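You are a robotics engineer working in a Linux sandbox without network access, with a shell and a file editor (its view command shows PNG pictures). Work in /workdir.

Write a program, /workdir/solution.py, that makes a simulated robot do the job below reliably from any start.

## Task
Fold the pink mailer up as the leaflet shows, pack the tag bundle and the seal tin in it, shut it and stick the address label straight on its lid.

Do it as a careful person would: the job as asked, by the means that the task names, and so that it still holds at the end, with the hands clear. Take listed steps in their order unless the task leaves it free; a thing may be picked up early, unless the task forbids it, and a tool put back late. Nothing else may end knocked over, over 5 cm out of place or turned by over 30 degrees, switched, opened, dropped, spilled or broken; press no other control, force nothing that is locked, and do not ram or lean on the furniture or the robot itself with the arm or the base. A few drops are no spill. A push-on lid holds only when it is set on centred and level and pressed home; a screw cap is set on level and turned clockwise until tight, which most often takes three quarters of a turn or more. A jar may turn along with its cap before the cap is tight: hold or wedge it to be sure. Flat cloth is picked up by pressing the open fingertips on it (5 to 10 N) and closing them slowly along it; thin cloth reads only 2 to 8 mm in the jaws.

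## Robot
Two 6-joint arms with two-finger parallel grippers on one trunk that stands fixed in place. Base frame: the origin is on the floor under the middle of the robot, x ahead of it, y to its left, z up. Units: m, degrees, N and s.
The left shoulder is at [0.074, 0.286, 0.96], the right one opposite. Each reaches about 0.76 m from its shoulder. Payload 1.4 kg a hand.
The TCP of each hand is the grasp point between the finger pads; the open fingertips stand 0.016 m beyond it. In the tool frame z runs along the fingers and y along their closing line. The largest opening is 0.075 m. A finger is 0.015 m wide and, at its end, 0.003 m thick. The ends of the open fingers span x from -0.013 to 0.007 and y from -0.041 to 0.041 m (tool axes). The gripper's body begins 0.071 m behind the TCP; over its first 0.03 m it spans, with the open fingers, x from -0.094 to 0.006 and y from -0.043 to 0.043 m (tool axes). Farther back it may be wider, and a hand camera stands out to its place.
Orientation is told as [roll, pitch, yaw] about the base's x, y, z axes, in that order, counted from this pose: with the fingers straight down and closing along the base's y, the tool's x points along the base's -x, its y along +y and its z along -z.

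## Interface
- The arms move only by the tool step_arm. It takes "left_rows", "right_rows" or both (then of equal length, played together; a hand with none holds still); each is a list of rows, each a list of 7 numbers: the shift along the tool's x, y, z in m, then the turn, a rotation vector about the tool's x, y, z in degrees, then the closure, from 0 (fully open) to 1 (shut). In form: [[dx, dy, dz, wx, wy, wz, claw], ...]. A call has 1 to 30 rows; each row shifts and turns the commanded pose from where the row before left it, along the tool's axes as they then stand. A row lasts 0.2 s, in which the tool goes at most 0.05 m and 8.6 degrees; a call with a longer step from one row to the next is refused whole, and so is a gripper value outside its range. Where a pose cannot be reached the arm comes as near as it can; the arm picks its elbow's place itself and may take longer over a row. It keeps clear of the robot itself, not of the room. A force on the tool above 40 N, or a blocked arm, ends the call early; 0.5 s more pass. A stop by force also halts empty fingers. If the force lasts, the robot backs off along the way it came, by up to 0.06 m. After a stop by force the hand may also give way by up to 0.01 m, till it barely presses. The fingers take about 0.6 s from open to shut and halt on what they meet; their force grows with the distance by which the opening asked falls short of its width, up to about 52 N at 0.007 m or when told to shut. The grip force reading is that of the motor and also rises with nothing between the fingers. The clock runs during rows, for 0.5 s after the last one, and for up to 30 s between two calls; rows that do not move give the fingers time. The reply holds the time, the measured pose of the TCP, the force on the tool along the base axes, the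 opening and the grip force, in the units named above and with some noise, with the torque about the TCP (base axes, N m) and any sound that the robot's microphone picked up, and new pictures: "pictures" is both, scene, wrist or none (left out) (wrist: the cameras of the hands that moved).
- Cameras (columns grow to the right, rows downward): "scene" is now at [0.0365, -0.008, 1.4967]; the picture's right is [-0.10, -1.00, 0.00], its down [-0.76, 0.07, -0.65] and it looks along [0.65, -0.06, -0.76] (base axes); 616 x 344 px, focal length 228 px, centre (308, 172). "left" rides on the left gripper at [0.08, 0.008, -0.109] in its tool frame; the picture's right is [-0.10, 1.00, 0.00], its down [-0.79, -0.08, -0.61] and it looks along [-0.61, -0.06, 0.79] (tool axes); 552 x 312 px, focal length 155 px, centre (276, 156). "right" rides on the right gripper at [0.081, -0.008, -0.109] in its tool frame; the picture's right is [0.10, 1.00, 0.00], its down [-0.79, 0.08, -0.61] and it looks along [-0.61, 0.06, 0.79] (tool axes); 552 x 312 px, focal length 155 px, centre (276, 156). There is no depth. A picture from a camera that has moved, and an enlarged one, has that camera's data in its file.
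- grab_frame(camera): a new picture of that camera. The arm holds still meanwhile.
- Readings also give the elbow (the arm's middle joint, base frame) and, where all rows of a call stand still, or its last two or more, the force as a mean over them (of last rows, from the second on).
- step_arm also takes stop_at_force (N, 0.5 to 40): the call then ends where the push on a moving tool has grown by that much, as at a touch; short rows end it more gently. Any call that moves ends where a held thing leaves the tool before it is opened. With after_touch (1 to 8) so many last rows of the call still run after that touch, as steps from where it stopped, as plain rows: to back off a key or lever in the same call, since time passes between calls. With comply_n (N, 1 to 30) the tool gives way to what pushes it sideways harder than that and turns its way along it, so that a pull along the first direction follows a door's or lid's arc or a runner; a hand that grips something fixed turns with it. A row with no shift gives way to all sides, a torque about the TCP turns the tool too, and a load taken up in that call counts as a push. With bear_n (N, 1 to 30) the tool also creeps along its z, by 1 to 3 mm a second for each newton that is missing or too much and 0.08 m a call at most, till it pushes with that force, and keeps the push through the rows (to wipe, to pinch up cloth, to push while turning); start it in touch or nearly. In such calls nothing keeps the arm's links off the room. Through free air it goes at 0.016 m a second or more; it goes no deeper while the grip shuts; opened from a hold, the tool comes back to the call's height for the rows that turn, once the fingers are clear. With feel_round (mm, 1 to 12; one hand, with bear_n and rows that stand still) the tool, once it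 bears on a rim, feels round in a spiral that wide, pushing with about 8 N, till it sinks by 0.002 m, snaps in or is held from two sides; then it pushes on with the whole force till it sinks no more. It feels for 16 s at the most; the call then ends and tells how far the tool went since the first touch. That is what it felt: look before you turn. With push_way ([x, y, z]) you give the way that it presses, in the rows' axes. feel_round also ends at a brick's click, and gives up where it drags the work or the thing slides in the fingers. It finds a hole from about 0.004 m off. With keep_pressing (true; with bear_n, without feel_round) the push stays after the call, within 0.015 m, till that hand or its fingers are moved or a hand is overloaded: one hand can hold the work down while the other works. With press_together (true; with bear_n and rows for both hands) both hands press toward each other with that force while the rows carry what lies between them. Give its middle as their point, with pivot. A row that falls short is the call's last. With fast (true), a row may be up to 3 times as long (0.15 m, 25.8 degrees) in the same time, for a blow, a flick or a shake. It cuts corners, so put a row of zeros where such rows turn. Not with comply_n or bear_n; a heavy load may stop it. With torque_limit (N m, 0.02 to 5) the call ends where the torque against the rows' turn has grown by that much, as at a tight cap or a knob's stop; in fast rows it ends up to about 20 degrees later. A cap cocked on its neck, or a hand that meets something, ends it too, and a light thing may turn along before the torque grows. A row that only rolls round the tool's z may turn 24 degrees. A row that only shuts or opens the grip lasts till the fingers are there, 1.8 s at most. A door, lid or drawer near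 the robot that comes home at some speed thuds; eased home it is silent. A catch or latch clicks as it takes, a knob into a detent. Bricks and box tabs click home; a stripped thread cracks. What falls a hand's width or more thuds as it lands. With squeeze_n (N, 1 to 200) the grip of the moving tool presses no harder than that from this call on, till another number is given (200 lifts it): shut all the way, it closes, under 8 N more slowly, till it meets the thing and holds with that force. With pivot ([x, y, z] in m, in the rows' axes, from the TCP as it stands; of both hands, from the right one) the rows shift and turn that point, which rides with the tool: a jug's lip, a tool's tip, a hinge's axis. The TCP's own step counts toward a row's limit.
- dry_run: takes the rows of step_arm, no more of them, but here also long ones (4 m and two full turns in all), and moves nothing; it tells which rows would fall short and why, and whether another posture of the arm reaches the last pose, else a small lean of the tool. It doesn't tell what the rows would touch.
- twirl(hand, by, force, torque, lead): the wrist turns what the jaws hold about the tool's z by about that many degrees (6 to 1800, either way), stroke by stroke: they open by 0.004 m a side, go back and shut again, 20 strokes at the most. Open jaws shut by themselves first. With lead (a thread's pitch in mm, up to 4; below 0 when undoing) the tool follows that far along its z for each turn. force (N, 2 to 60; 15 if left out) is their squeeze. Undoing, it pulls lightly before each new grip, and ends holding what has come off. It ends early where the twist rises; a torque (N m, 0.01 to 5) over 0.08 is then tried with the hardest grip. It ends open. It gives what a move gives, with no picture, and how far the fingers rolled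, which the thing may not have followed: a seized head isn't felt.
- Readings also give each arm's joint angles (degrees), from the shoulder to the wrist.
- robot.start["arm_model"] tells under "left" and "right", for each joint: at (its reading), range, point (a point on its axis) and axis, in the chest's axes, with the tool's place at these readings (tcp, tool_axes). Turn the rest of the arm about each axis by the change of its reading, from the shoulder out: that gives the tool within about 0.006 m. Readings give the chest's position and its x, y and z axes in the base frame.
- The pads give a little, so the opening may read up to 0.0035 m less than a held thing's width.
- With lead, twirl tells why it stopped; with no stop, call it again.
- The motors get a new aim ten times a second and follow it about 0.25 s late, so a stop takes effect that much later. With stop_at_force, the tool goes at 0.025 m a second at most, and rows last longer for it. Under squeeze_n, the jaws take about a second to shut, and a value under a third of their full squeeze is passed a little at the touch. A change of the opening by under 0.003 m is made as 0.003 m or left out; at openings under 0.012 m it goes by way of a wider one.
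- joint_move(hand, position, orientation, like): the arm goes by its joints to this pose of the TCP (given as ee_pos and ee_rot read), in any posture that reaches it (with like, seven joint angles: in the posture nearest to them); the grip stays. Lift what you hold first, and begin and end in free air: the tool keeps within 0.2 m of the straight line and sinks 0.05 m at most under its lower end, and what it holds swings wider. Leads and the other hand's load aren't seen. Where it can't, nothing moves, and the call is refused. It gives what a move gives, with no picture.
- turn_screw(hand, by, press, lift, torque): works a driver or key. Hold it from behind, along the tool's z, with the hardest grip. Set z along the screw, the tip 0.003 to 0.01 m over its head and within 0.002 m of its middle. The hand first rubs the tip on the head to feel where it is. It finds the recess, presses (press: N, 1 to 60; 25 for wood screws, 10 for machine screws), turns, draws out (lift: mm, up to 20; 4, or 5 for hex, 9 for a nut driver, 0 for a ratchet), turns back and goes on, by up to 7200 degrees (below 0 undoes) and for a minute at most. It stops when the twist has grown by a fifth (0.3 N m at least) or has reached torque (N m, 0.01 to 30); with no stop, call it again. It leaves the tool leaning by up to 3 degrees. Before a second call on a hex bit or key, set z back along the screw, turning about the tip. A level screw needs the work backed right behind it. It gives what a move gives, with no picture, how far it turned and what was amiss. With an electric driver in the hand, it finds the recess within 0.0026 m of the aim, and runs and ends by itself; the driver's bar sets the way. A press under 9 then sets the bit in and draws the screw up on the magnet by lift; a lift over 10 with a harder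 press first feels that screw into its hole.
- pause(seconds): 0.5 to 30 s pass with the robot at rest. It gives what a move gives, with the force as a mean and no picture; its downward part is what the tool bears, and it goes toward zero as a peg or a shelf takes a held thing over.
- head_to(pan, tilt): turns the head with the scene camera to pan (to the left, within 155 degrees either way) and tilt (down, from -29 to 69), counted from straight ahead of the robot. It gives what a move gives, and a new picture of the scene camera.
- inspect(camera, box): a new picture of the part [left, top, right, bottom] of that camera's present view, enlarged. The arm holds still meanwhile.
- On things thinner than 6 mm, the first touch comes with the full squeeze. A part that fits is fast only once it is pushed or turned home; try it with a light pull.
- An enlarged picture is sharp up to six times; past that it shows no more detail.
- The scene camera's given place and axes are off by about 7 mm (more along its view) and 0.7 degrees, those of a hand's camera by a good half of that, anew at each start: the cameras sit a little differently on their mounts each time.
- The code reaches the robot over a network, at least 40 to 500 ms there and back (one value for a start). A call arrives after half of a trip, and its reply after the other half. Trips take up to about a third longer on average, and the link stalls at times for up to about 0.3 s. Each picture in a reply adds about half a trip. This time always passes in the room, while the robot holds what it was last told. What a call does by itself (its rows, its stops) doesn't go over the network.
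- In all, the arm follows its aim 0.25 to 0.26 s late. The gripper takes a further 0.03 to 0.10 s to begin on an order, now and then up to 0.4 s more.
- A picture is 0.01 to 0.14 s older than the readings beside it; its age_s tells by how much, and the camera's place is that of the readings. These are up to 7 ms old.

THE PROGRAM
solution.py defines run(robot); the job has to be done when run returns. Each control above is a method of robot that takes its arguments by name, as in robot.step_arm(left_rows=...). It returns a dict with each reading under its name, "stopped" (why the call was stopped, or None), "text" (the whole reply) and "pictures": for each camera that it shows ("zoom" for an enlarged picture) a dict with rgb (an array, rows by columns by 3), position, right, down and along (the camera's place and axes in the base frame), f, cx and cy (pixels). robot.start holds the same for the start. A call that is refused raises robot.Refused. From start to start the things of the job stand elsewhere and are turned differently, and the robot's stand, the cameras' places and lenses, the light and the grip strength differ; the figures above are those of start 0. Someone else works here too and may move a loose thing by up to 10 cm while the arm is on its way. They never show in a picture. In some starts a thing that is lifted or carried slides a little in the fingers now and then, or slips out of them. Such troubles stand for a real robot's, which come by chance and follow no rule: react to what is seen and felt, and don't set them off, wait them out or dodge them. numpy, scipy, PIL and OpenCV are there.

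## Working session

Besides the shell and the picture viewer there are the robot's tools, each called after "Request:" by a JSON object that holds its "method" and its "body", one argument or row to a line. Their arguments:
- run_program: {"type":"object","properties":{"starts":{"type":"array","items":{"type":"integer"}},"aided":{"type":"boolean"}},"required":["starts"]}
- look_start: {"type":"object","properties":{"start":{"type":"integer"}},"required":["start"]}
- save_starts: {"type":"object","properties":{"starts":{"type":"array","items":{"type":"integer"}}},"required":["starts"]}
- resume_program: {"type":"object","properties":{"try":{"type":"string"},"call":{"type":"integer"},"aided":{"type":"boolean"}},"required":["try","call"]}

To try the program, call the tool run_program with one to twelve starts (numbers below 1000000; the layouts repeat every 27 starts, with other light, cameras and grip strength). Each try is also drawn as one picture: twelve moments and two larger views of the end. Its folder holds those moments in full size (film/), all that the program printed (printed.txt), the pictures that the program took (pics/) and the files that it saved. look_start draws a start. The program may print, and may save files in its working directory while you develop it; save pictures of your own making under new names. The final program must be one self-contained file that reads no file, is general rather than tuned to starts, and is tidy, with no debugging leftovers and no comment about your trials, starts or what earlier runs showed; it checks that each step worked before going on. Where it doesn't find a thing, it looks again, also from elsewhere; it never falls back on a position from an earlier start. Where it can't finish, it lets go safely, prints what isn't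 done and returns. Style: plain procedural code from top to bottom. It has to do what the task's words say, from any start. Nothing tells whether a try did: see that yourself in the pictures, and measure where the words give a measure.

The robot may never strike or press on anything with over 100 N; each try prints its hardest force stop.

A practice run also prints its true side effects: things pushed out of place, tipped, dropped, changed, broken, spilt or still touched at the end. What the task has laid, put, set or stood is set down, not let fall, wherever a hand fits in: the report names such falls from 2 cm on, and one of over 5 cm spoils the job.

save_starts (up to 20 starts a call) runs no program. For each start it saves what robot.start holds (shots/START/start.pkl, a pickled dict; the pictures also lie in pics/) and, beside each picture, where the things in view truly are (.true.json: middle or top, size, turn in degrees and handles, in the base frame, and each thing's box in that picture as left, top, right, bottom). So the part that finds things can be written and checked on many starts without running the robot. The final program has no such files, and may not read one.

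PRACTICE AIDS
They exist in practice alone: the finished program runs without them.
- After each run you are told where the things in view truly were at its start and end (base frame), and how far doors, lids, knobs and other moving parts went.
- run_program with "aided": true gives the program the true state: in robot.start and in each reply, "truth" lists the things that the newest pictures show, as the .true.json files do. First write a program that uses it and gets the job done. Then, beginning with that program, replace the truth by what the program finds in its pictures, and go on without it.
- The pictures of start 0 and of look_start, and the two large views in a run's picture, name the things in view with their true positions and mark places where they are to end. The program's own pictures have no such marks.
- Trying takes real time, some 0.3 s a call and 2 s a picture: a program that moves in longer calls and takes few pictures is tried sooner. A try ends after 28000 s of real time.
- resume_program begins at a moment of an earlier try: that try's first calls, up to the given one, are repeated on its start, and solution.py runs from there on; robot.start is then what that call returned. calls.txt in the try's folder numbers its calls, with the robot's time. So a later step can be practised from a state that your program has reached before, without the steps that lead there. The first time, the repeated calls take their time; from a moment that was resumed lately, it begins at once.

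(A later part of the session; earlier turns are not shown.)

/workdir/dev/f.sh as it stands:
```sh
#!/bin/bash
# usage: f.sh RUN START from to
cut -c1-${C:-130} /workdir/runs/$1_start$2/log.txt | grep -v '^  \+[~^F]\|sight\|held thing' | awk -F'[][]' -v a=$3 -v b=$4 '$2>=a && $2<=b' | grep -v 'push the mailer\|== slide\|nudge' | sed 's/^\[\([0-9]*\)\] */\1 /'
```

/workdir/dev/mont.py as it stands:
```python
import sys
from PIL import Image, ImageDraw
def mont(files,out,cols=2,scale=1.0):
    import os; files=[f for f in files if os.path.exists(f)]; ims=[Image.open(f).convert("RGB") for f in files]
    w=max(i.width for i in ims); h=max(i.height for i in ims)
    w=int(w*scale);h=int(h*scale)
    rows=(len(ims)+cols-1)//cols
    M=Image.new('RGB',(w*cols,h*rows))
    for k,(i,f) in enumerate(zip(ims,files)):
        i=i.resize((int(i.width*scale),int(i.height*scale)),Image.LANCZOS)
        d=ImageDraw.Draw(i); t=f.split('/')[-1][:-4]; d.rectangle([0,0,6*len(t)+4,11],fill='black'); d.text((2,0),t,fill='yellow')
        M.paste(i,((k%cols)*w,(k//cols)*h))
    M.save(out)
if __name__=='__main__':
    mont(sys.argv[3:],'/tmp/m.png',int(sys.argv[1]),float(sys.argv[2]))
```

```bash
cd /workdir; C=150 dev/f.sh 093 0 486 625 | grep -v 'cost [0-9]\.'; grep -a -h 'lid middle' -o runs/088_start9/*.txt | head -1; C=150 dev/f.sh 088 9 500 700 | grep -A40 '## curl' | head -44 | grep -v lag
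```

```text
488 look (385 147 -90 t0) 0.78 T(383 142 751 -91 t0)  lid -12 LG 90
488 #### wright  t=1074 real=1783
488 == fold the right wing
492 grip left front [-0.035 -0.088  0.   ] opening 0.0015
498 bend right lag [ 1 -8 -1] push 2.9
499 peek T(381 141 751 -91 t0)  front 88 back 88 lid -19 RBE 90 RR 90 RG 154 LFE 90 LBE 90 LW 90 LR 90 LL 91
506 look (384 146 -90 t0) 0.82 T(381 141 751 -91 t0)  lid -11 RG ?/94 LG 90
506 #### turn  t=1125 real=1899
506 == move the mailer into place
510 grip left front [-0.025 -0.088  0.   ] opening 0.0015
516 poor look 0.62 T(390 125 751 175 t0)  lid ?/-10 RG 90 LG ?/93
517 look (393 131 176 t0) 0.63 T(390 125 751 175 t0)  lid ?/-10 RG 90 LG ?/94
517 #### lid  t=1149 real=1941
517 == crease the lid
521 lid left lag [ 0 -1  2] push 1.0
522 peek T(382 97 776 172 t27)  front 89 lid 79 tuck 4 RFE 90 RR 90 RL 90 RG 90 LFE 90 LR 90 LL 90 LG 90
527 hold right lag [ 1 -5  2] push 12.0
532 peek T(378 111 751 170 t0)  front 91 back 91 lid 86 tuck 71 RFE 90 LFE 90 LBE 90 LW 90 LR 90 LL 90 LG 90
538 poor look 0.61 T(380 114 751 171 t0)  lid 55/60 tuck 37/26 RG 90 LG ?/94
539 look (384 119 172 t0) 0.76 T(380 114 751 171 t0)  lid 55 tuck 37 RG 90 LG ?/94
539 #### curl  t=1202 real=2040
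539 == tuck the lid in
548 curl left lag [ 1 -6 -3] push 3.1
549 peek T(379 113 751 171 t0)  front 91 back 90 lid 47 tuck 143 RBE 90 RR 90 RG 90 LBE 90 LR 90 LL 90 LG 90
556 poor look 0.61 T(379 113 751 171 t0)  lid 54 tuck 84/80 RG 90 LG ?/94
557 look (383 118 172 t0) 0.81 T(379 113 751 171 t0)  lid 54 tuck 84 RG 90 LG ?/95
566 tuck left lag [ 1 -6 -1] push 1.5
567 peek T(379 112 751 170 t0)  front 91 back 90 lid 53 tuck 98 RBE 90 RL 90 RG 90 LBE 90 LW 90 LL 90 LG 90
568 tuck left lag [ 0 -5 -1] push 2.5
569 peek T(379 112 751 170 t0)  front 91 back 90 lid 54 tuck 134 RBE 90 RG 90 LBE 90 LW 90 LR 90 LL 90 LG 90
570 tuck left lag [ 0 -7 -2] push 2.5
571 peek T(379 112 751 170 t0)  front 91 back 90 lid 56 tuck 132 RBE 90 RR 90 RG 90 LBE 90 LR 90 LL 90 LG 90
572 tuck left lag [-1 -5  0] push 2.2
573 peek T(379 112 751 170 t0)  front 91 back 90 lid 61 tuck 124 RBE 90 RR 90 RG 90 LBE 90 LR 90 LL 90 LG 90
574 tuck left lag [-2 -7  1] push 1.8
575 peek T(379 114 751 170 t0)  front 91 back 91 lid 68 tuck 123 RBE 90 RR 90 RG 90 LBE 90 LR 90 LL 90 LG 90
576 tuck left lag [-1 -2  4] push 1.0
577 peek T(381 118 751 172 t0)  front 90 back 91 lid 75 tuck 102 RBE 90 RR 90 RG 90 LFE 90 LBE 90 LR 90 LG 90
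578 tuck left lag [ 0 -3  3] push 2.0
579 peek T(381 118 751 172 t0)  front 90 back 91 lid 82 tuck 97 RFE 90 RBE 90 RG 90 LFE 90 LBE 90 LR 90 LG 90
580 tuck left lag [ 0 -3 -6] push 4.0
581 peek T(381 118 751 172 t0)  front 90 back 91 lid 82 tuck 97 RFE 90 RBE 90 RG 90 LFE 90 LBE 90 LR 90 LG 90
582 tuck left lag [ 0 -3 -5] push 10.0
583 peek T(381 118 751 172 t0)  front 90 back 91 lid 82 tuck 97 RFE 90 RBE 90 RG 90 LFE 90 LBE 90 LR 90 LG 90
588 poor look 0.62 T(381 118 751 172 t0)  lid 82 tuck 96/78 RG 90 LG ?/95
589 look (385 123 173 t0) 0.74 T(381 118 751 172 t0)  lid 82 tuck 96/79 RG 90 LG ?/95
589 == tuck the lid in
598 tuck left lag [ 0 -5  2] push 1.5
599 peek T(380 116 751 172 t0)  front 90 back 91 lid 67 tuck 104 RBE 90 RL 90 RG 90 LBE 90 LW 90 LL 90 LG 90
600 tuck left lag [ 0 10  0] push 2.5
601 peek T(380 116 751 172 t0)  front 90 back 91 lid 68 tuck 104 RBE 90 RL 90 RG 90 LBE 90 LR 90 LL 90 LG 90
602 tuck left lag [0 9 4] push 2.5
603 peek T(380 116 751 172 t0)  front 90 back 91 lid 76 tuck 104 RBE 90 RL 90 RG 90 LBE 90 LR 90 LL 90 LG 90
604 tuck left lag [0 7 6] push 2.2
605 peek T(380 116 751 172 t0)  front 90 back 91 lid 82 tuck 101 RBE 90 RR 90 RG 90 LBE 90 LR 90 LL 90 LG 90
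606 tuck left lag [-1  0  3] push 1.8
607 peek T(380 116 751 172 t0)  front 90 back 91 lid 75 tuck 102 RBE 90 RR 90 RG 90 LFE 90 LBE 90 LR 90 LG 90
608 tuck left lag [ 0 -1  5] push 1.0
609 peek T(382 119 751 173 t0)  front 90 back 91 lid 76 tuck 100 RBE 90 RR 90 RG 90 LFE 90 LBE 90 LR 90 LG 90
610 tuck left lag [ 0 -2  3] push 2.0
611 peek T(382 119 751 173 t0)  front 90 back 91 lid 82 tuck 96 RFE 90 RBE 90 RG 90 LFE 90 LBE 90 LR 90 LG 90
612 tuck left lag [ 0 -3 -5] push 4.0
613 peek T(382 118 751 173 t0)  front 90 back 90 lid 83 tuck 96 RFE 90 RBE 90 RG 90 LFE 90 LBE 90 LR 89 LG 90
614 tuck left lag [ 0 -3 -5] push 10.0
615 peek T(382 118 751 173 t0)  front 90 back 90 lid 83 tuck 96 RFE 90 RBE 90 RG 90 LFE 90 LBE 90 LR 89 LG 90
620 poor look 0.59 T(382 118 751 173 t0)  lid 83 tuck 96/79 RG 90 LG ?/95
621 look (387 124 174 t0) 0.77 T(382 118 751 173 t0)  lid 83 tuck 96/80 RG 90 LG ?/95
621 FAILED             ^^^^^^^^^^^^^^^^^^^^^^^^^^^^^^^^^^^^^
539 #### curl  t=1256 real=1796
539 == tuck the lid in
548 peek T(392 130 751 177 t0)  front 91 back 90 lid 45 tuck 145 RBE 90 RR 88 RG 89 LBE 90 LR 88 LL 92 LG 93
555 poor look 0.59 T(392 130 751 177 t0)  lid 52/56 tuck 86/81 RG 89/94 LG 93/98
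556 look (390 125 177 t0) 0.75 T(392 130 751 177 t0)  lid 52 tuck 86 RG 89 LG 93/99
565 peek T(391 130 751 178 t0)  front 91 back 90 lid 51 tuck 99 RBE 90 RL 92 RG 89 LBE 90 LW 90 LL 92 LG 93
567 peek T(391 130 751 178 t0)  front 91 back 90 lid 51 tuck 133 RBE 90 RG 89 LBE 90 LW 90 LR 88 LL 92 LG 93
569 peek T(391 130 751 178 t0)  front 91 back 90 lid 52 tuck 130 RBE 90 RR 88 RG 89 LBE 90 LR 88 LL 92 LG 93
571 peek T(391 130 751 178 t0)  front 91 back 90 lid 57 tuck 125 RBE 90 RR 88 RG 89 LBE 90 LR 88 LL 92 LG 93
573 peek T(392 131 751 178 t0)  front 91 back 91 lid 66 tuck 120 RBE 90 RR 88 RG 89 LBE 90 LR 88 LL 92 LG 93
575 peek T(392 134 751 179 t0)  front 90 back 91 lid 72 tuck 103 RBE 90 RR 88 RG 89 LFE 90 LBE 90 LR 88 LG 93
577 peek T(392 134 751 179 t0)  front 90 back 91 lid 81 tuck 98 RFE 90 RBE 90 RG 89 LFE 90 LBE 90 LR 88 LG 93
579 peek T(392 134 751 179 t0)  front 90 back 91 lid 91 tuck 88 RFE 90 RBE 90 RG 89 LFE 90 LBE 90 LR 88 LG 93
581 peek T(392 134 751 179 t0)  front 89 back 91 lid 91 tuck 89 RFE 90 RBE 90 RG 89 LFE 90 LBE 90 LR 88 LG 93
586 poor look 0.64 T(392 134 751 179 t0)  lid 91 tuck 89/96 RG 89 LG ?/99
587 look (390 129 179 t0) 0.64 T(392 134 751 179 t0)  lid 91 tuck 89/96 RG 89 LG ?/99
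587 #### label  t=1351 real=1908
588 == stick the label on
597 label here 3.4 there inf None
597 take the label cost 3.4
597 pinch right [-40   0   1] [ 0.157  0.893 -0.423]
608 opening 0.0
609 pinch T(392 134 751 179 t0)  back 91 LBE 90
611 poor look 0.63 T(392 134 751 179 t0)  lid ?/94 tuck ?/96 RG ?/78 LG ?/99
611 look (390 129 179 t0) 0.63 T(392 134 751 179 t0)  lid ?/94 tuck ?/96 RG ?/78 LG ?/99
611 lay the label cost 2.3
611 pin the label down cost 0.0
616 LABEL held [ 19. -12. 101.] yaw -7.0 tilt 39 [0.82, 0.884]
618 LABEL laid [14. -4. 68.] yaw -5.0 tilt 17 [0.806, 0.833]
```

```bash
cd /workdir; F='s/ \([RL][FB]E\|[RL][WRL]\) \(89\|90\|91\|88\|92\)//g'; C=170 dev/f.sh 093 16 494 566 | grep -v 'cost [0-9]\.' | sed "$F" | grep -v 'poor\|55[0-9] tuck'; echo; C=170 dev/f.sh 093 15 466 568 | grep -v 'cost [0-9]\.\|poor\|grip' | sed "$F"; python3 dev/mont.py 3 0.8 runs/093_start16/v500* runs/093_start16/v56[01]*peek* runs/093_start16/v567* runs/093_start15/v548* runs/093_start15/v558*
```

```text
495 look (390 130 176 t0) 0.68 T(380 137 751 178 t0)  RG 90 LG ?/94
495 #### lid  t=1109 real=1870
495 == crease the lid
501 lid left lag [ 0 -1  2] push 1.0
502 peek T(380 137 751 178 t0)  front 89 lid 88 tuck 3 RG 90 LG 88
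505 hold right lag [0 0 3] push 12.0
510 peek T(379 130 751 178 t0)  front 91 back 91 lid 86 tuck 72 RG 90 LG 88
517 look (390 125 176 t0) 0.73 T(379 132 751 179 t0)  lid 55 tuck 38 RG 90 LG ?/94
517 #### curl  t=1161 real=1971
517 == tuck the lid in
526 curl left lag [ 4 -5 -3] push 3.1
527 peek T(379 132 751 179 t0)  front 91 back 90 lid 46 tuck 144 RG 90 LG 88
535 look (389 125 177 t0) 0.78 T(379 133 751 179 t0)  lid 53 tuck 85 RG 90 LG ?/95
544 tuck left lag [-2 -5  1] push 1.5
545 peek T(377 129 751 178 t0)  front 91 back 90 lid 54 tuck 93 RG 90 LG 88
546 tuck left lag [-3 -3 -1] push 2.5
547 peek T(377 128 751 178 t0)  front 91 back 90 lid 53 tuck 124 RG 90 LG 88
548 tuck left lag [-3 -5  0] push 2.5
549 peek T(377 128 751 178 t0)  front 91 back 90 lid 60 tuck 127 RG 90 LG 88
551 peek T(377 128 751 178 t0)  front 91 back 90 lid 67 tuck 117 RG 90 LG 88
553 peek T(377 129 751 178 t0)  front 91 back 91 lid 70 tuck 110 RG 90 LG 88
555 peek T(379 134 751 -179 t0)  front 90 back 91 lid 75 tuck 101 RG 90 LG 88
557 peek T(378 134 751 -179 t0)  front 90 back 91 lid 83 tuck 96 RG 90 LG 88
559 peek T(378 134 751 -179 t0)  front 89 back 91 lid 91 tuck 88 RG 90 LG 88
560 tuck left lag [-2  2  6] push 10.0
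561 peek T(378 134 751 -179 t0)  front 89 back 91 lid 91 tuck 88 RG 90 LG 88

467 look (394 142 -86 t0) 0.81 T(399 135 751 -88 t0)  lid -20 LG 24
468 #### wleft  t=1004 real=1718
468 == fold the left wing
478 bend left lag [-2 -5  0] push 2.9
479 peek T(399 137 752 -88 t1)  front 89 back 90 lid -32 LG 149
486 look (394 143 -86 t0) 0.79 T(400 136 751 -88 t0)  lid -24/-20 LG 87
486 #### wright  t=1048 real=1794
486 == fold the right wing
496 bend right lag [  3 -13   0] push 2.9
497 peek T(397 136 752 -88 t1)  front 90 back 90 lid -4 RG 9
504 look (391 142 -87 t0) 0.80 T(396 135 751 -89 t0)  lid -6/0 RG ?/11 LG 87
504 == fold the right wing
514 bend right lag [  1 -12  -4] push 2.9
515 peek T(394 134 751 -89 t0)  front 89 back 88 lid -18 RG 141
522 look (389 141 -87 t0) 0.81 T(394 134 751 -89 t0)  lid -10/0 RG ?/87 LG 87
522 #### turn  t=1142 real=2005
522 == move the mailer into place
533 look (390 137 -144 t0) 0.81 T(396 129 751 -146 t0)  RG ?/85 LG 87
533 == move the mailer into place
543 look (390 132 176 t0) 0.77 T(396 126 751 174 t0)  RG 82 LG ?/92
543 #### lid  t=1191 real=2075
543 == crease the lid
547 lid left lag [-1  1  4] push 1.0
548 peek T(396 126 751 174 t0)  front 89 back 89
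553 hold right lag [ -9 -17  38] push 12.0
559 peek T(377 130 751 173 t0)  front 91 back 91 lid 13 LG 87
567 look (348 173 178 t0) 0.44 T(381 167 751 176 t0)  tuck -0/43 RG 82/73 LG ?/91
567 == crease the lid
```

View /tmp/m.png

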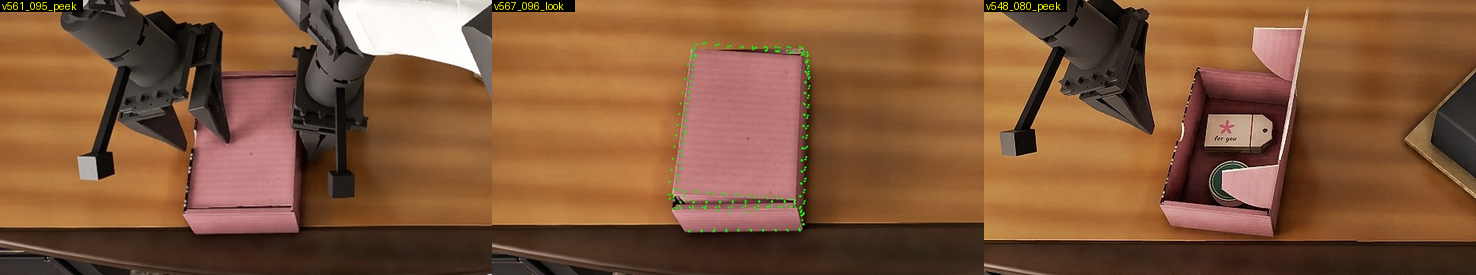

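```bash
cd /workdir; wc -l src/*; cat dev/b.py; cat dev/s.sh; cat dev/f.sh
```

```text
    37 src/a_base.py
   136 src/b_arm.py
    82 src/c_box.py
   118 src/d_see.py
    87 src/e_plan.py
    53 src/f_cal.py
   111 src/g_room.py
   188 src/h_acts.py
   325 src/i_fold.py
   116 src/j_pack.py
    64 src/k_shut.py
    78 src/l_label.py
     8 src/m_run.py
  1403 total
import sys,base64,pickle,glob,zlib,numpy as np
src=''.join(open(p).read() for p in sorted(glob.glob('/workdir/src/*.py')))+open('/workdir/dev/hooks.py').read()
for a in sys.argv[1:]:
    if a.endswith('.pkl'):
        n,tag,st=pickle.load(open(a,'rb')); print('resume at call',n); st['head']={k:st['head'][k] for k in ('p','R','f','centre')}
        st['packed']=set(st['packed']); st.setdefault('goods',{})
        for h in ('left','right'): st[h].pop('lens',0); st[h].setdefault('load',None)
        src+='BLOB=%r\n'%base64.b64encode(zlib.compress(pickle.dumps((n,tag,st))))
    elif a.endswith('.py'): src+=open(a).read()
    else: k,v=a.split('='); src+='DEV[%r]=%r\n'%(k,int(v) if v.isdigit() else v)
open('/workdir/solution.py','w').write(src); compile(src,'solution.py','exec')
#!/bin/bash
# usage: s.sh RUNGLOB... : short summary of each run
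for g in "$@"; do for d in /workdir/runs/$g*/; do echo "=== $(basename $d) $(grep -c '' $d/calls.txt) calls"; python3 - $d <<'P'
import sys,re
L=open(sys.argv[1]+'log.txt').read().split('\n'); out=[]; tag=None; n=0
for l in L:
    m=re.match(r'\[(\d+)\] (.*)',l)
    if not m: continue
    t=m[2].strip()
    if t.startswith('####'): out.append(' %s@%s:'%(t.split()[1],m[1]))
    elif t.startswith('=='): out.append('n' if 'slide' in t or 'toward' in t else '*')
    elif re.match('SNAG|STOP|FINISHED|FAILED|HALT|askew|LABEL end|stopped: stopped.*(force|blocked)',t): out.append(' <%s %s>'%(m[1],t[:70]))
    elif t.startswith('poor'): out.append('p')
    elif t.startswith('!!'): out.append('!')
    elif ' cost ' in t and float(t.split()[-1])>12: out.append('{%s}'%t.replace('the ','').replace(' cost',''))
print(re.sub('!+','!',''.join(out))); print(L[-3] if 'FAILED' in '\n'.join(L[-14:]) else '')
P
done; done
#!/bin/bash
# usage: f.sh RUN START from to
cut -c1-${C:-130} /workdir/runs/$1_start$2/log.txt | grep -v '^  \+[~^F]\|sight\|held thing' | awk -F'[][]' -v a=$3 -v b=$4 '$2>=a && $2<=b' | grep -v 'push the mailer\|== slide\|nudge' | sed 's/^\[\([0-9]*\)\] */\1 /'
```

```bash
cd /workdir; cat src/a_base.py src/b_arm.py src/c_box.py
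```

```text
"""Fold the pink mailer, pack it, shut it and label it.

The mailer is modelled as hinged panels. After every step the model is fitted
to a picture of the head camera, and the step is repeated if it did not work.

Lengths are in m and angles in degrees. Places on the mailer are in mm, in the
axes of the flat blank: x to its right, y from the front wall to the lid.
A stance is (fingertip, tool axes, closure) and may add the force to push with.
"""
import re
import cv2
import numpy as np
from scipy.ndimage import distance_transform_edt,map_coordinates
from scipy.optimize import least_squares
from scipy.spatial.distance import cdist
from scipy.spatial.transform import Rotation
X,Y,Z=np.eye(3)
DESK=0.750
# All that is known of the robot, the mailer and the room.
S={}
#= Geometry
def turn(axis,degrees):
    angle=np.radians(degrees); x,y,z=axis; cross=np.array([[0,-z,y],[z,0,-x],[-y,x,0.]])
    return np.eye(3)+np.sin(angle)*cross+(1-np.cos(angle))*cross@cross
def rotation(vector): return Rotation.from_rotvec(np.radians(vector)).as_matrix()
def rotation_vector(R): return Rotation.from_matrix(R).as_rotvec(degrees=True)
def heading(R): return np.degrees(np.arctan2(R[1,0],R[0,0]))
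def wrapped(angle,period=360): return (angle+period/2)%period-period/2
def unit(vector): return np.asarray(vector,float)/np.linalg.norm(vector)
def ramp(value,low,high): return np.clip((value-low)/(high-low),0,1)
def between(a,b,share):
    """The pose that lies this share of the way from pose a to pose b."""
    return a[0]+share*(b[0]-a[0]),a[1]@rotation(share*rotation_vector(a[1].T@b[1]))
def sample(image,uv): return map_coordinates(image,[uv[...,1],uv[...,0]],order=1,cval=0.)
def thick(points,radius=0.):
    """Points as balls: rows of x, y, z and radius."""
    return np.concatenate([points,np.broadcast_to(radius,points.shape[:-1])[...,None]],-1)
#= The arms
HANDS=('left','right')
OTHER={'left':'right','right':'left'}
SIDE={'left':1,'right':-1}
DOWN=np.diag([-1.,1,-1])
AHEAD=np.array([[0.,0,1],[0,1,0],[-1,0,0]])
TIP=np.array([0,0,0.016])
WRIST_TO_TCP=np.array([0.0441,0,0.1663])
LOW=np.array([-140,-85,-86,-87,-87,-117.])
HIGH=np.array([140,115,83,87,87,117.])
# How far friction keeps each joint behind its aim, and its stiffness in N m a degree.
FRICTION=np.array([0.22,0.6,0.42,0.28,0.42,0.42])
STIFFNESS=np.radians([80,80,80,10,10,10.])
# An arm's flaws: six joint offsets, three sags, the first joint's play, the camera's mount.
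USUAL_FLAWS=np.r_[np.zeros(6),0.15,0.4,0,-0.2,np.zeros(6)]
FLAW_SPREAD=np.r_[0.8,1.5,1.5,2,2,2.5,0.15,0.3,0.4,0.06,[0.003]*3,[0.35]*3]
def shoulder(hand): return np.array([0.06,0.3*SIDE[hand],0.96])
def links(hand,q):
    """Elbow, wrist, the wrist's last joint and the tool axes at these joint angles."""
    upper,fore,pitch=np.radians(np.cumsum(q[1:4])); swing=turn(Z,q[0])
    elbow=np.array([0.02+0.264*np.sin(upper),0,0.264*np.cos(upper)])
    wrist=elbow+[0.245*np.cos(fore)+0.06*np.sin(fore),0,0.06*np.cos(fore)-0.245*np.sin(fore)]
    centre=wrist+[0.074*np.cos(pitch),0,-0.074*np.sin(pitch)]
    R=swing@turn(Y,np.degrees(pitch))@turn(Z,q[4])@turn(X,q[5])@AHEAD
    return *(shoulder(hand)+swing@point for point in (elbow,wrist,centre)),R
def tip_pose(hand,q):
    *_,centre,R=links(hand,q)
    return centre+R@(WRIST_TO_TCP+TIP),R
def solve(hand,tip,R):
    """Joint angles for one or many poses, and how far the elbow is stretched (1 is straight)."""
    d=tip-R@(WRIST_TO_TCP+TIP)-shoulder(hand); swing=np.arctan2(d[...,1],d[...,0]); c,s=np.cos(swing)[...,None],np.sin(swing)[...,None]
    out,across=c*R[...,0,:]+s*R[...,1,:],c*R[...,1,:]-s*R[...,0,:]
    pitch=(np.arctan2(-R[...,2,2],out[...,2])+1.6)%(2*np.pi)-1.6; yaw=np.arcsin(np.clip(across[...,2],-1,1)); roll=np.arctan2(across[...,0],across[...,1])
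    far=np.hypot(d[...,0],d[...,1])-0.02-0.074*np.cos(pitch); high=d[...,2]+0.074*np.sin(pitch); fore=np.hypot(0.245,0.06)
    stretch=(far**2+high**2-0.264**2-fore**2)/(2*0.264*fore); bend=np.arccos(np.clip(stretch,-1,1))
    upper=np.arctan2(far,high)-np.arctan2(fore*np.sin(bend),0.264+fore*np.cos(bend)); elbow=bend-np.arctan2(0.245,0.06)
    return np.degrees(np.stack([swing,upper,elbow,pitch-upper-elbow,yaw,roll],-1)),stretch
def joints(hand,tip,R): return solve(hand,tip,R)[0]
def reachable(hand,tip,R):
    """Degrees left to the nearest limit of the arm; negative where it cannot reach."""
    q,stretch=solve(hand,tip,R)
    return np.minimum(np.minimum(q-LOW,HIGH-q).min(-1),(0.96-stretch)*100)
def jacobian(hand,q):
    """The fingertip's shift for each radian of each joint."""
    return np.array([tip_pose(hand,q+step)[0]-tip_pose(hand,q)[0] for step in 0.01*np.eye(6)]).T/np.radians(0.01)
def true_joints(hand,q,flaws,sense):
    """Where the joints truly are when they read q, after moving in this sense."""
    elbow,wrist,centre,R=links(hand,q); swing=turn(Z,q[0]); body=centre+0.065*R[:,2]
    at_wrist=9.81*(0.8*centre+0.7*body-1.5*wrist)@swing[:,0]; at_elbow=at_wrist+9.81*2*(wrist-elbow)@swing[:,0]
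    at_yaw=-6.9*(body-centre)@np.cross(Z,swing@turn(Y,q[1:4].sum())@Z)
    return q+flaws[:6]+[flaws[9]*sense[0],0,*flaws[6:9]*[at_elbow,at_wrist,at_yaw],0]
def reading(hand):
    R=Rotation.from_euler('xyz',S['reply'][hand+'_ee_rot'],degrees=True).as_matrix()@DOWN
    return S['reply'][hand+'_ee_pos']+R@TIP,R
def where(hand):
    arm=S[hand]
    return tip_pose(hand,true_joints(hand,joints(hand,*reading(hand)),arm['flaws'],arm['sense']))
def wanted(hand,tip,R):
    """The joint readings at which the fingertip truly has this pose."""
    arm=S[hand]; q=target=joints(hand,tip,R)
    for _ in range(2): q=q+target-true_joints(hand,q,arm['flaws'],arm['sense'])
    return q
def take_stock(hand):
    """Plan on from where the hand is."""
    S[hand].update(told=reading(hand),q=joints(hand,*reading(hand)),goal=where(hand),push=np.zeros(3))
def begin(robot):
    S.update(robot=robot,reply=robot.start,heard='',seen=True,locked=set(),packed=set(),goods={},room=NOTHING)
    for hand in HANDS:
        S[hand]=dict(claw=0.,sense=np.zeros(6),bias=np.zeros(6),flaws=USUAL_FLAWS,grip=None,load=None); take_stock(hand)
def aim(hand,q,claw):
    """The command that brings the soft joints to q, against friction and the wanted push."""
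    arm=S[hand]
    if arm['push'].any():
        J=jacobian(hand,q); give=arm['push']@J/STIFFNESS; q=q+give*min(1,0.045/np.linalg.norm(J@np.radians(give)))
    arm.update(sense=np.clip(arm['sense']+(q-arm['q'])/0.25,-1,1),q=q,claw=claw)
    return *tip_pose(hand,np.clip(q+arm['bias']+FRICTION*arm['sense'],LOW-0.8,HIGH+0.8)),claw
def row(a,b,claw):
    shift=(b[0]-b[1]@TIP-a[0]+a[1]@TIP)@a[1]
    return [*map(float,shift),*map(float,rotation_vector(a[1].T@b[1])),float(claw)]
def row_count(a,b):
    whole=row(a,b,0)
    return 1+int(max(np.linalg.norm(whole[:3])/0.046,np.linalg.norm(whole[3:6])/8.5))
def play(aims,hold=0,**options):
    """Send the hands' aims in calls of up to 30 rows, and rest on the last for hold rows."""
    total=max(map(len,aims.values()))+hold; done=0; spare=8
    while done<total:
        rows={hand:[] for hand in aims}; owners=[]
        for k in range(done,total):
            goals={hand:line[min(k,len(line)-1)] for hand,line in aims.items()}; count=max(row_count(S[hand]['told'],goal) for hand,goal in goals.items())
            if owners and len(owners)+count>30: break
            for hand,goal in goals.items():
                poses=[between(S[hand]['told'],goal,share) for share in np.linspace(0,1,count+1)]
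                rows[hand]+=[row(a,b,goal[2]) for a,b in zip(poses,poses[1:])]; S[hand]['told']=goal[:2]
            owners+=[k]*count
        try: reply=S['reply']=S['robot'].step_arm(**{hand+'_rows':rows[hand] for hand in rows},**options); done=owners[-1]+1
        except S['robot'].Refused as refusal: reply=dict(text='',stopped=str(refusal))
        S['heard']+=' '.join(re.findall('heard: .*',reply['text']))
        short=re.search(r'row (\d+): [^;]*; short by ([\d.]+) m and ([\d.]+) deg',reply['text']); slipped=re.search(r'row (\d+).*left the tool',str(reply['stopped']))
        if slipped or (short and not reply['stopped'] and float(short[2])<0.012 and float(short[3])<8 and spare):
            # Card that slides off a finger, or a near miss, ends the call and resets both hands' aims.
            log_if(short,'SHORT',short and short[0])
            for hand in HANDS: aims.setdefault(hand,[(*S[hand]['told'],S[hand]['claw'])]); S[hand]['told']=reading(hand)
            done=owners[min(int((slipped or short)[1]),len(owners))-1]+(not slipped); spare-=not slipped
        elif reply['stopped'] or 'out of reach' in reply['text']:
            log('STOP',[line for line in reply['text'].split('\n') if 'reach' in line])
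            for hand in HANDS: take_stock(hand)
            raise RuntimeError('the arms were stopped: %s'%(reply['stopped'] or 'out of reach'))
def move(ways,step=0.025,swing=6,hold=0,by_joints=False,**options):
    """Take each hand through a stance or a list of them; None keeps a part as it is."""
    ways={hand:way if isinstance(way,list) else [way] for hand,way in ways.items()}; aims={hand:[] for hand in ways}
    for k in range(max(map(len,ways.values()))):
        legs={}
        for hand,way in ways.items():
            arm=S[hand]; stance=way[min(k,len(way)-1)]; tip,R,claw=(old if new is None else new for old,new in zip((*arm['goal'],arm['claw']),stance))
            legs[hand]=(arm['goal'],(tip,R),claw,stance[3] if len(stance)>3 else np.zeros(3))
            log_if(reachable(hand,tip,R)<0 or headroom(hand,tip,R,claw)<0.002,'!! reach',hand,tip,reachable(hand,tip,R),headroom(hand,tip,R,claw))
        count=int(np.ceil(max(max(np.linalg.norm(b[0]-a[0])/step,np.linalg.norm(rotation_vector(a[1].T@b[1]))/swing,1) for a,b,*_ in legs.values())))
        for hand,(a,b,claw,push) in legs.items():
            arm=S[hand]; first,last,old_push=arm['q'],wanted(hand,*b),arm['push']; parts=max(count,int(np.abs(last-first).max()/swing)*by_joints)
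            for share in np.arange(1,parts+1)/parts:
                arm['push']=old_push+share*(push-old_push)
                aims[hand].append(aim(hand,first+share*(last-first) if by_joints else wanted(hand,*between(a,b,share)),claw))
            arm['goal']=b
    play(aims,hold,**options)
def settle(hand,tries=1):
    """In free air, take out what the joints still fall short."""
    arm=S[hand]
    for _ in range(tries):
        if np.linalg.norm(where(hand)[0]-arm['goal'][0])<0.001: break
        q=wanted(hand,*arm['goal']); error=q-joints(hand,*reading(hand)); clear=np.abs(error)>0.12
        arm['bias']=np.clip(arm['bias']+np.where(clear&(error*arm['sense']<0),0.6,1)*error,-3,3); arm['q']=q-2*error*clear
        play({hand:[aim(hand,q,arm['claw'])]})
def lag(hand): return S[hand]['goal'][0]-where(hand)[0]
def opening(hand): return S['reply'][hand+'_finger_gap']
def closure(width): return float(np.clip(1-width/0.075,0,1))
def wait(seconds): S['reply']=S['robot'].pause(seconds=seconds)
#= The mailer
CARD=0.0015
def mirrored(half): return half+[(-x,y) for x,y in half[::-1]]
def panel(parent,hinge,axis,outline):
    return dict(parent=parent,hinge=np.array([*hinge,0])/1000,axis=np.array([*axis,0.]),outline=np.c_[outline,np.zeros(len(outline))]/1000)
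def blank():
    """The mailer's panels, each with the panel and the crease that it hangs on."""
    front=[(83.5,-56),(83.5,-113.3),(11.2,-113.3),(8.6,-107.2),(4.2,-103.9)]
    tuck=[(73.3,223.4),(73.3,255),(71.6,263),(66.8,270.6),(60,275.5),(51.5,277.3)]
    ear=np.array([(83.5,58.5),(135.3,58.5),(135.3,96.3),(110.5,110.7),(83.5,112.2)])
    outer=np.array([(85.8,-56.8),(143.8,-56.8),(143.8,56.8),(85.8,56.8)])
    rim=np.array([(143.8,-54),(148.6,-53.5),(148.6,53.5),(143.8,54)])
    inner=np.array([(148.6,-53.5),(205.3,-50.7),(205.3,50.7),(148.6,53.5)])
    wing=np.array([(78,115),(93,121.3),(102.5,128.5),(113,140.5),(127.4,163),(127.4,202),(78,219.8)])
    panels={'base':panel(None,(0,0),(1,0),mirrored([(85.8,-56),(85.8,56)]))}
    panels['front']=panel('base',(0,-56),(-1,0),mirrored(front))
    panels['back']=panel('base',(0,56),(1,0),mirrored([(83.5,56),(83.5,113.8)]))
    panels['lid']=panel('back',(0,113.8),(1,0),mirrored([(78,113.8),(78,223.4)]))
    panels['tuck']=panel('lid',(0,223.4),(1,0),mirrored(tuck))
    for side,s in (('right',1),('left',-1)):
        panels[side+' front ear']=panel('front',(s*83.5,0),(0,-s),ear*[s,-1])
        panels[side+' back ear']=panel('back',(s*83.5,0),(0,-s),ear*[s,1])
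        panels[side+' wall']=panel('base',(s*85.8,0),(0,-s),outer*[s,1])
        panels[side+' rim']=panel(side+' wall',(s*143.8,0),(0,-s),rim*[s,1])
        panels[side+' lining']=panel(side+' rim',(s*148.6,0),(0,-s),inner*[s,1])
        panels[side+' wing']=panel('lid',(s*78,0),(0,-s),wing*[s,1])
    return panels
PANELS=blank()
NAMES=list(PANELS)
CREASES=NAMES[1:]
def layout():
    """Which panel lies at each square millimetre of the flat blank, or -1."""
    index=np.full((600,600),-1,'i2')
    for k,P in enumerate(PANELS.values()): cv2.fillPoly(index,[np.round(P['outline'][:,:2]*1000+300).astype('i4')],k)
    return index
LAYOUT=layout()
def panel_at(points):
    cell=np.clip(points[...,:2]*1000+300.5,0,599).astype(int)
    return LAYOUT[cell[...,1],cell[...,0]]
def borders(step):
    """Points along all panels' borders: panel, place, outward direction, panel beyond."""
    rows=[]
    for k,P in enumerate(PANELS.values()):
        corners=P['outline']; following=np.roll(corners,-1,0); sense=np.sign(np.cross(corners,following)[:,2].sum())
        for a,b in zip(corners,following):
            count=round(np.linalg.norm(b-a)/step); outward=sense*np.cross(unit(b-a),Z)
            rows+=[(k,*(a+(b-a)*(j+0.5)/count),*outward) for j in range(count)]
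    rows=np.array(rows); owner,points,outward=rows[:,0].astype(int),rows[:,1:4],rows[:,4:]; beyond=panel_at(points+0.0012*outward)
    return owner,points,outward,np.where(beyond==owner,-1,beyond)
OWNER,BORDER,OUTWARD,BEYOND=borders(0.006)
def panel_points(k):
    grid=np.array([(x,y,0) for x in np.arange(-0.2,0.21,0.016) for y in np.arange(-0.104,0.28,0.016)])
    return np.r_[PANELS[NAMES[k]]['outline'],BORDER[OWNER==k][::2],grid[panel_at(grid)==k]]
POINTS={name:panel_points(k) for k,name in enumerate(NAMES)}
def lying_at(x,y,yaw): return dict(p=np.array([x,y,DESK+CARD/2]),R=turn(Z,yaw))
def frames(box):
    """Each panel's rotation and shift from the flat blank to where it is in this state."""
    placed={'base':(box['R'],box['p'])}
    for name in CREASES:
        P=PANELS[name]; R,p=placed[P['parent']]; fold=turn(P['axis'],box[name])
        placed[name]=(R@fold,p+R@(P['hinge']-fold@P['hinge']))
    return placed
def spot(box,name,x,y,z=0):
    R,p=frames(box)[name]
    return R@np.array([x,y,z])/1000+p
def card(box,names=NAMES):
    placed=frames(box)
    return thick(np.concatenate([np.zeros((0,3))]+[POINTS[n]@placed[n][0].T+placed[n][1] for n in names]),CARD/2)
def branch(name):
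    """A panel and all that hang on it."""
    return [name]+[m for n in CREASES if PANELS[n]['parent']==name for m in branch(n)]
def side_parts(hand): return [hand+part for part in (' wall',' rim',' lining',' front ear',' back ear')]
def all_but(*names): return [n for n in NAMES if n not in names]
def raised(points): return points[points[:,2]>DESK+0.004]
def tipped(box,tilt,about=0.056,**angles):
    """The mailer with its front lifted by tilt, about the line y = about of its base."""
    R=box['R']@turn(X,-tilt)
    return dict(box,R=R,p=box['p']+(box['R']-R)@[0,about,0],**angles)
def tilt_of(box): return -np.degrees(np.arcsin(box['R'][2,1]))
def level(box):
    flat=tipped(box,-tilt_of(box))
    return dict(flat,**lying_at(*flat['p'][:2],heading(box['R'])))
```

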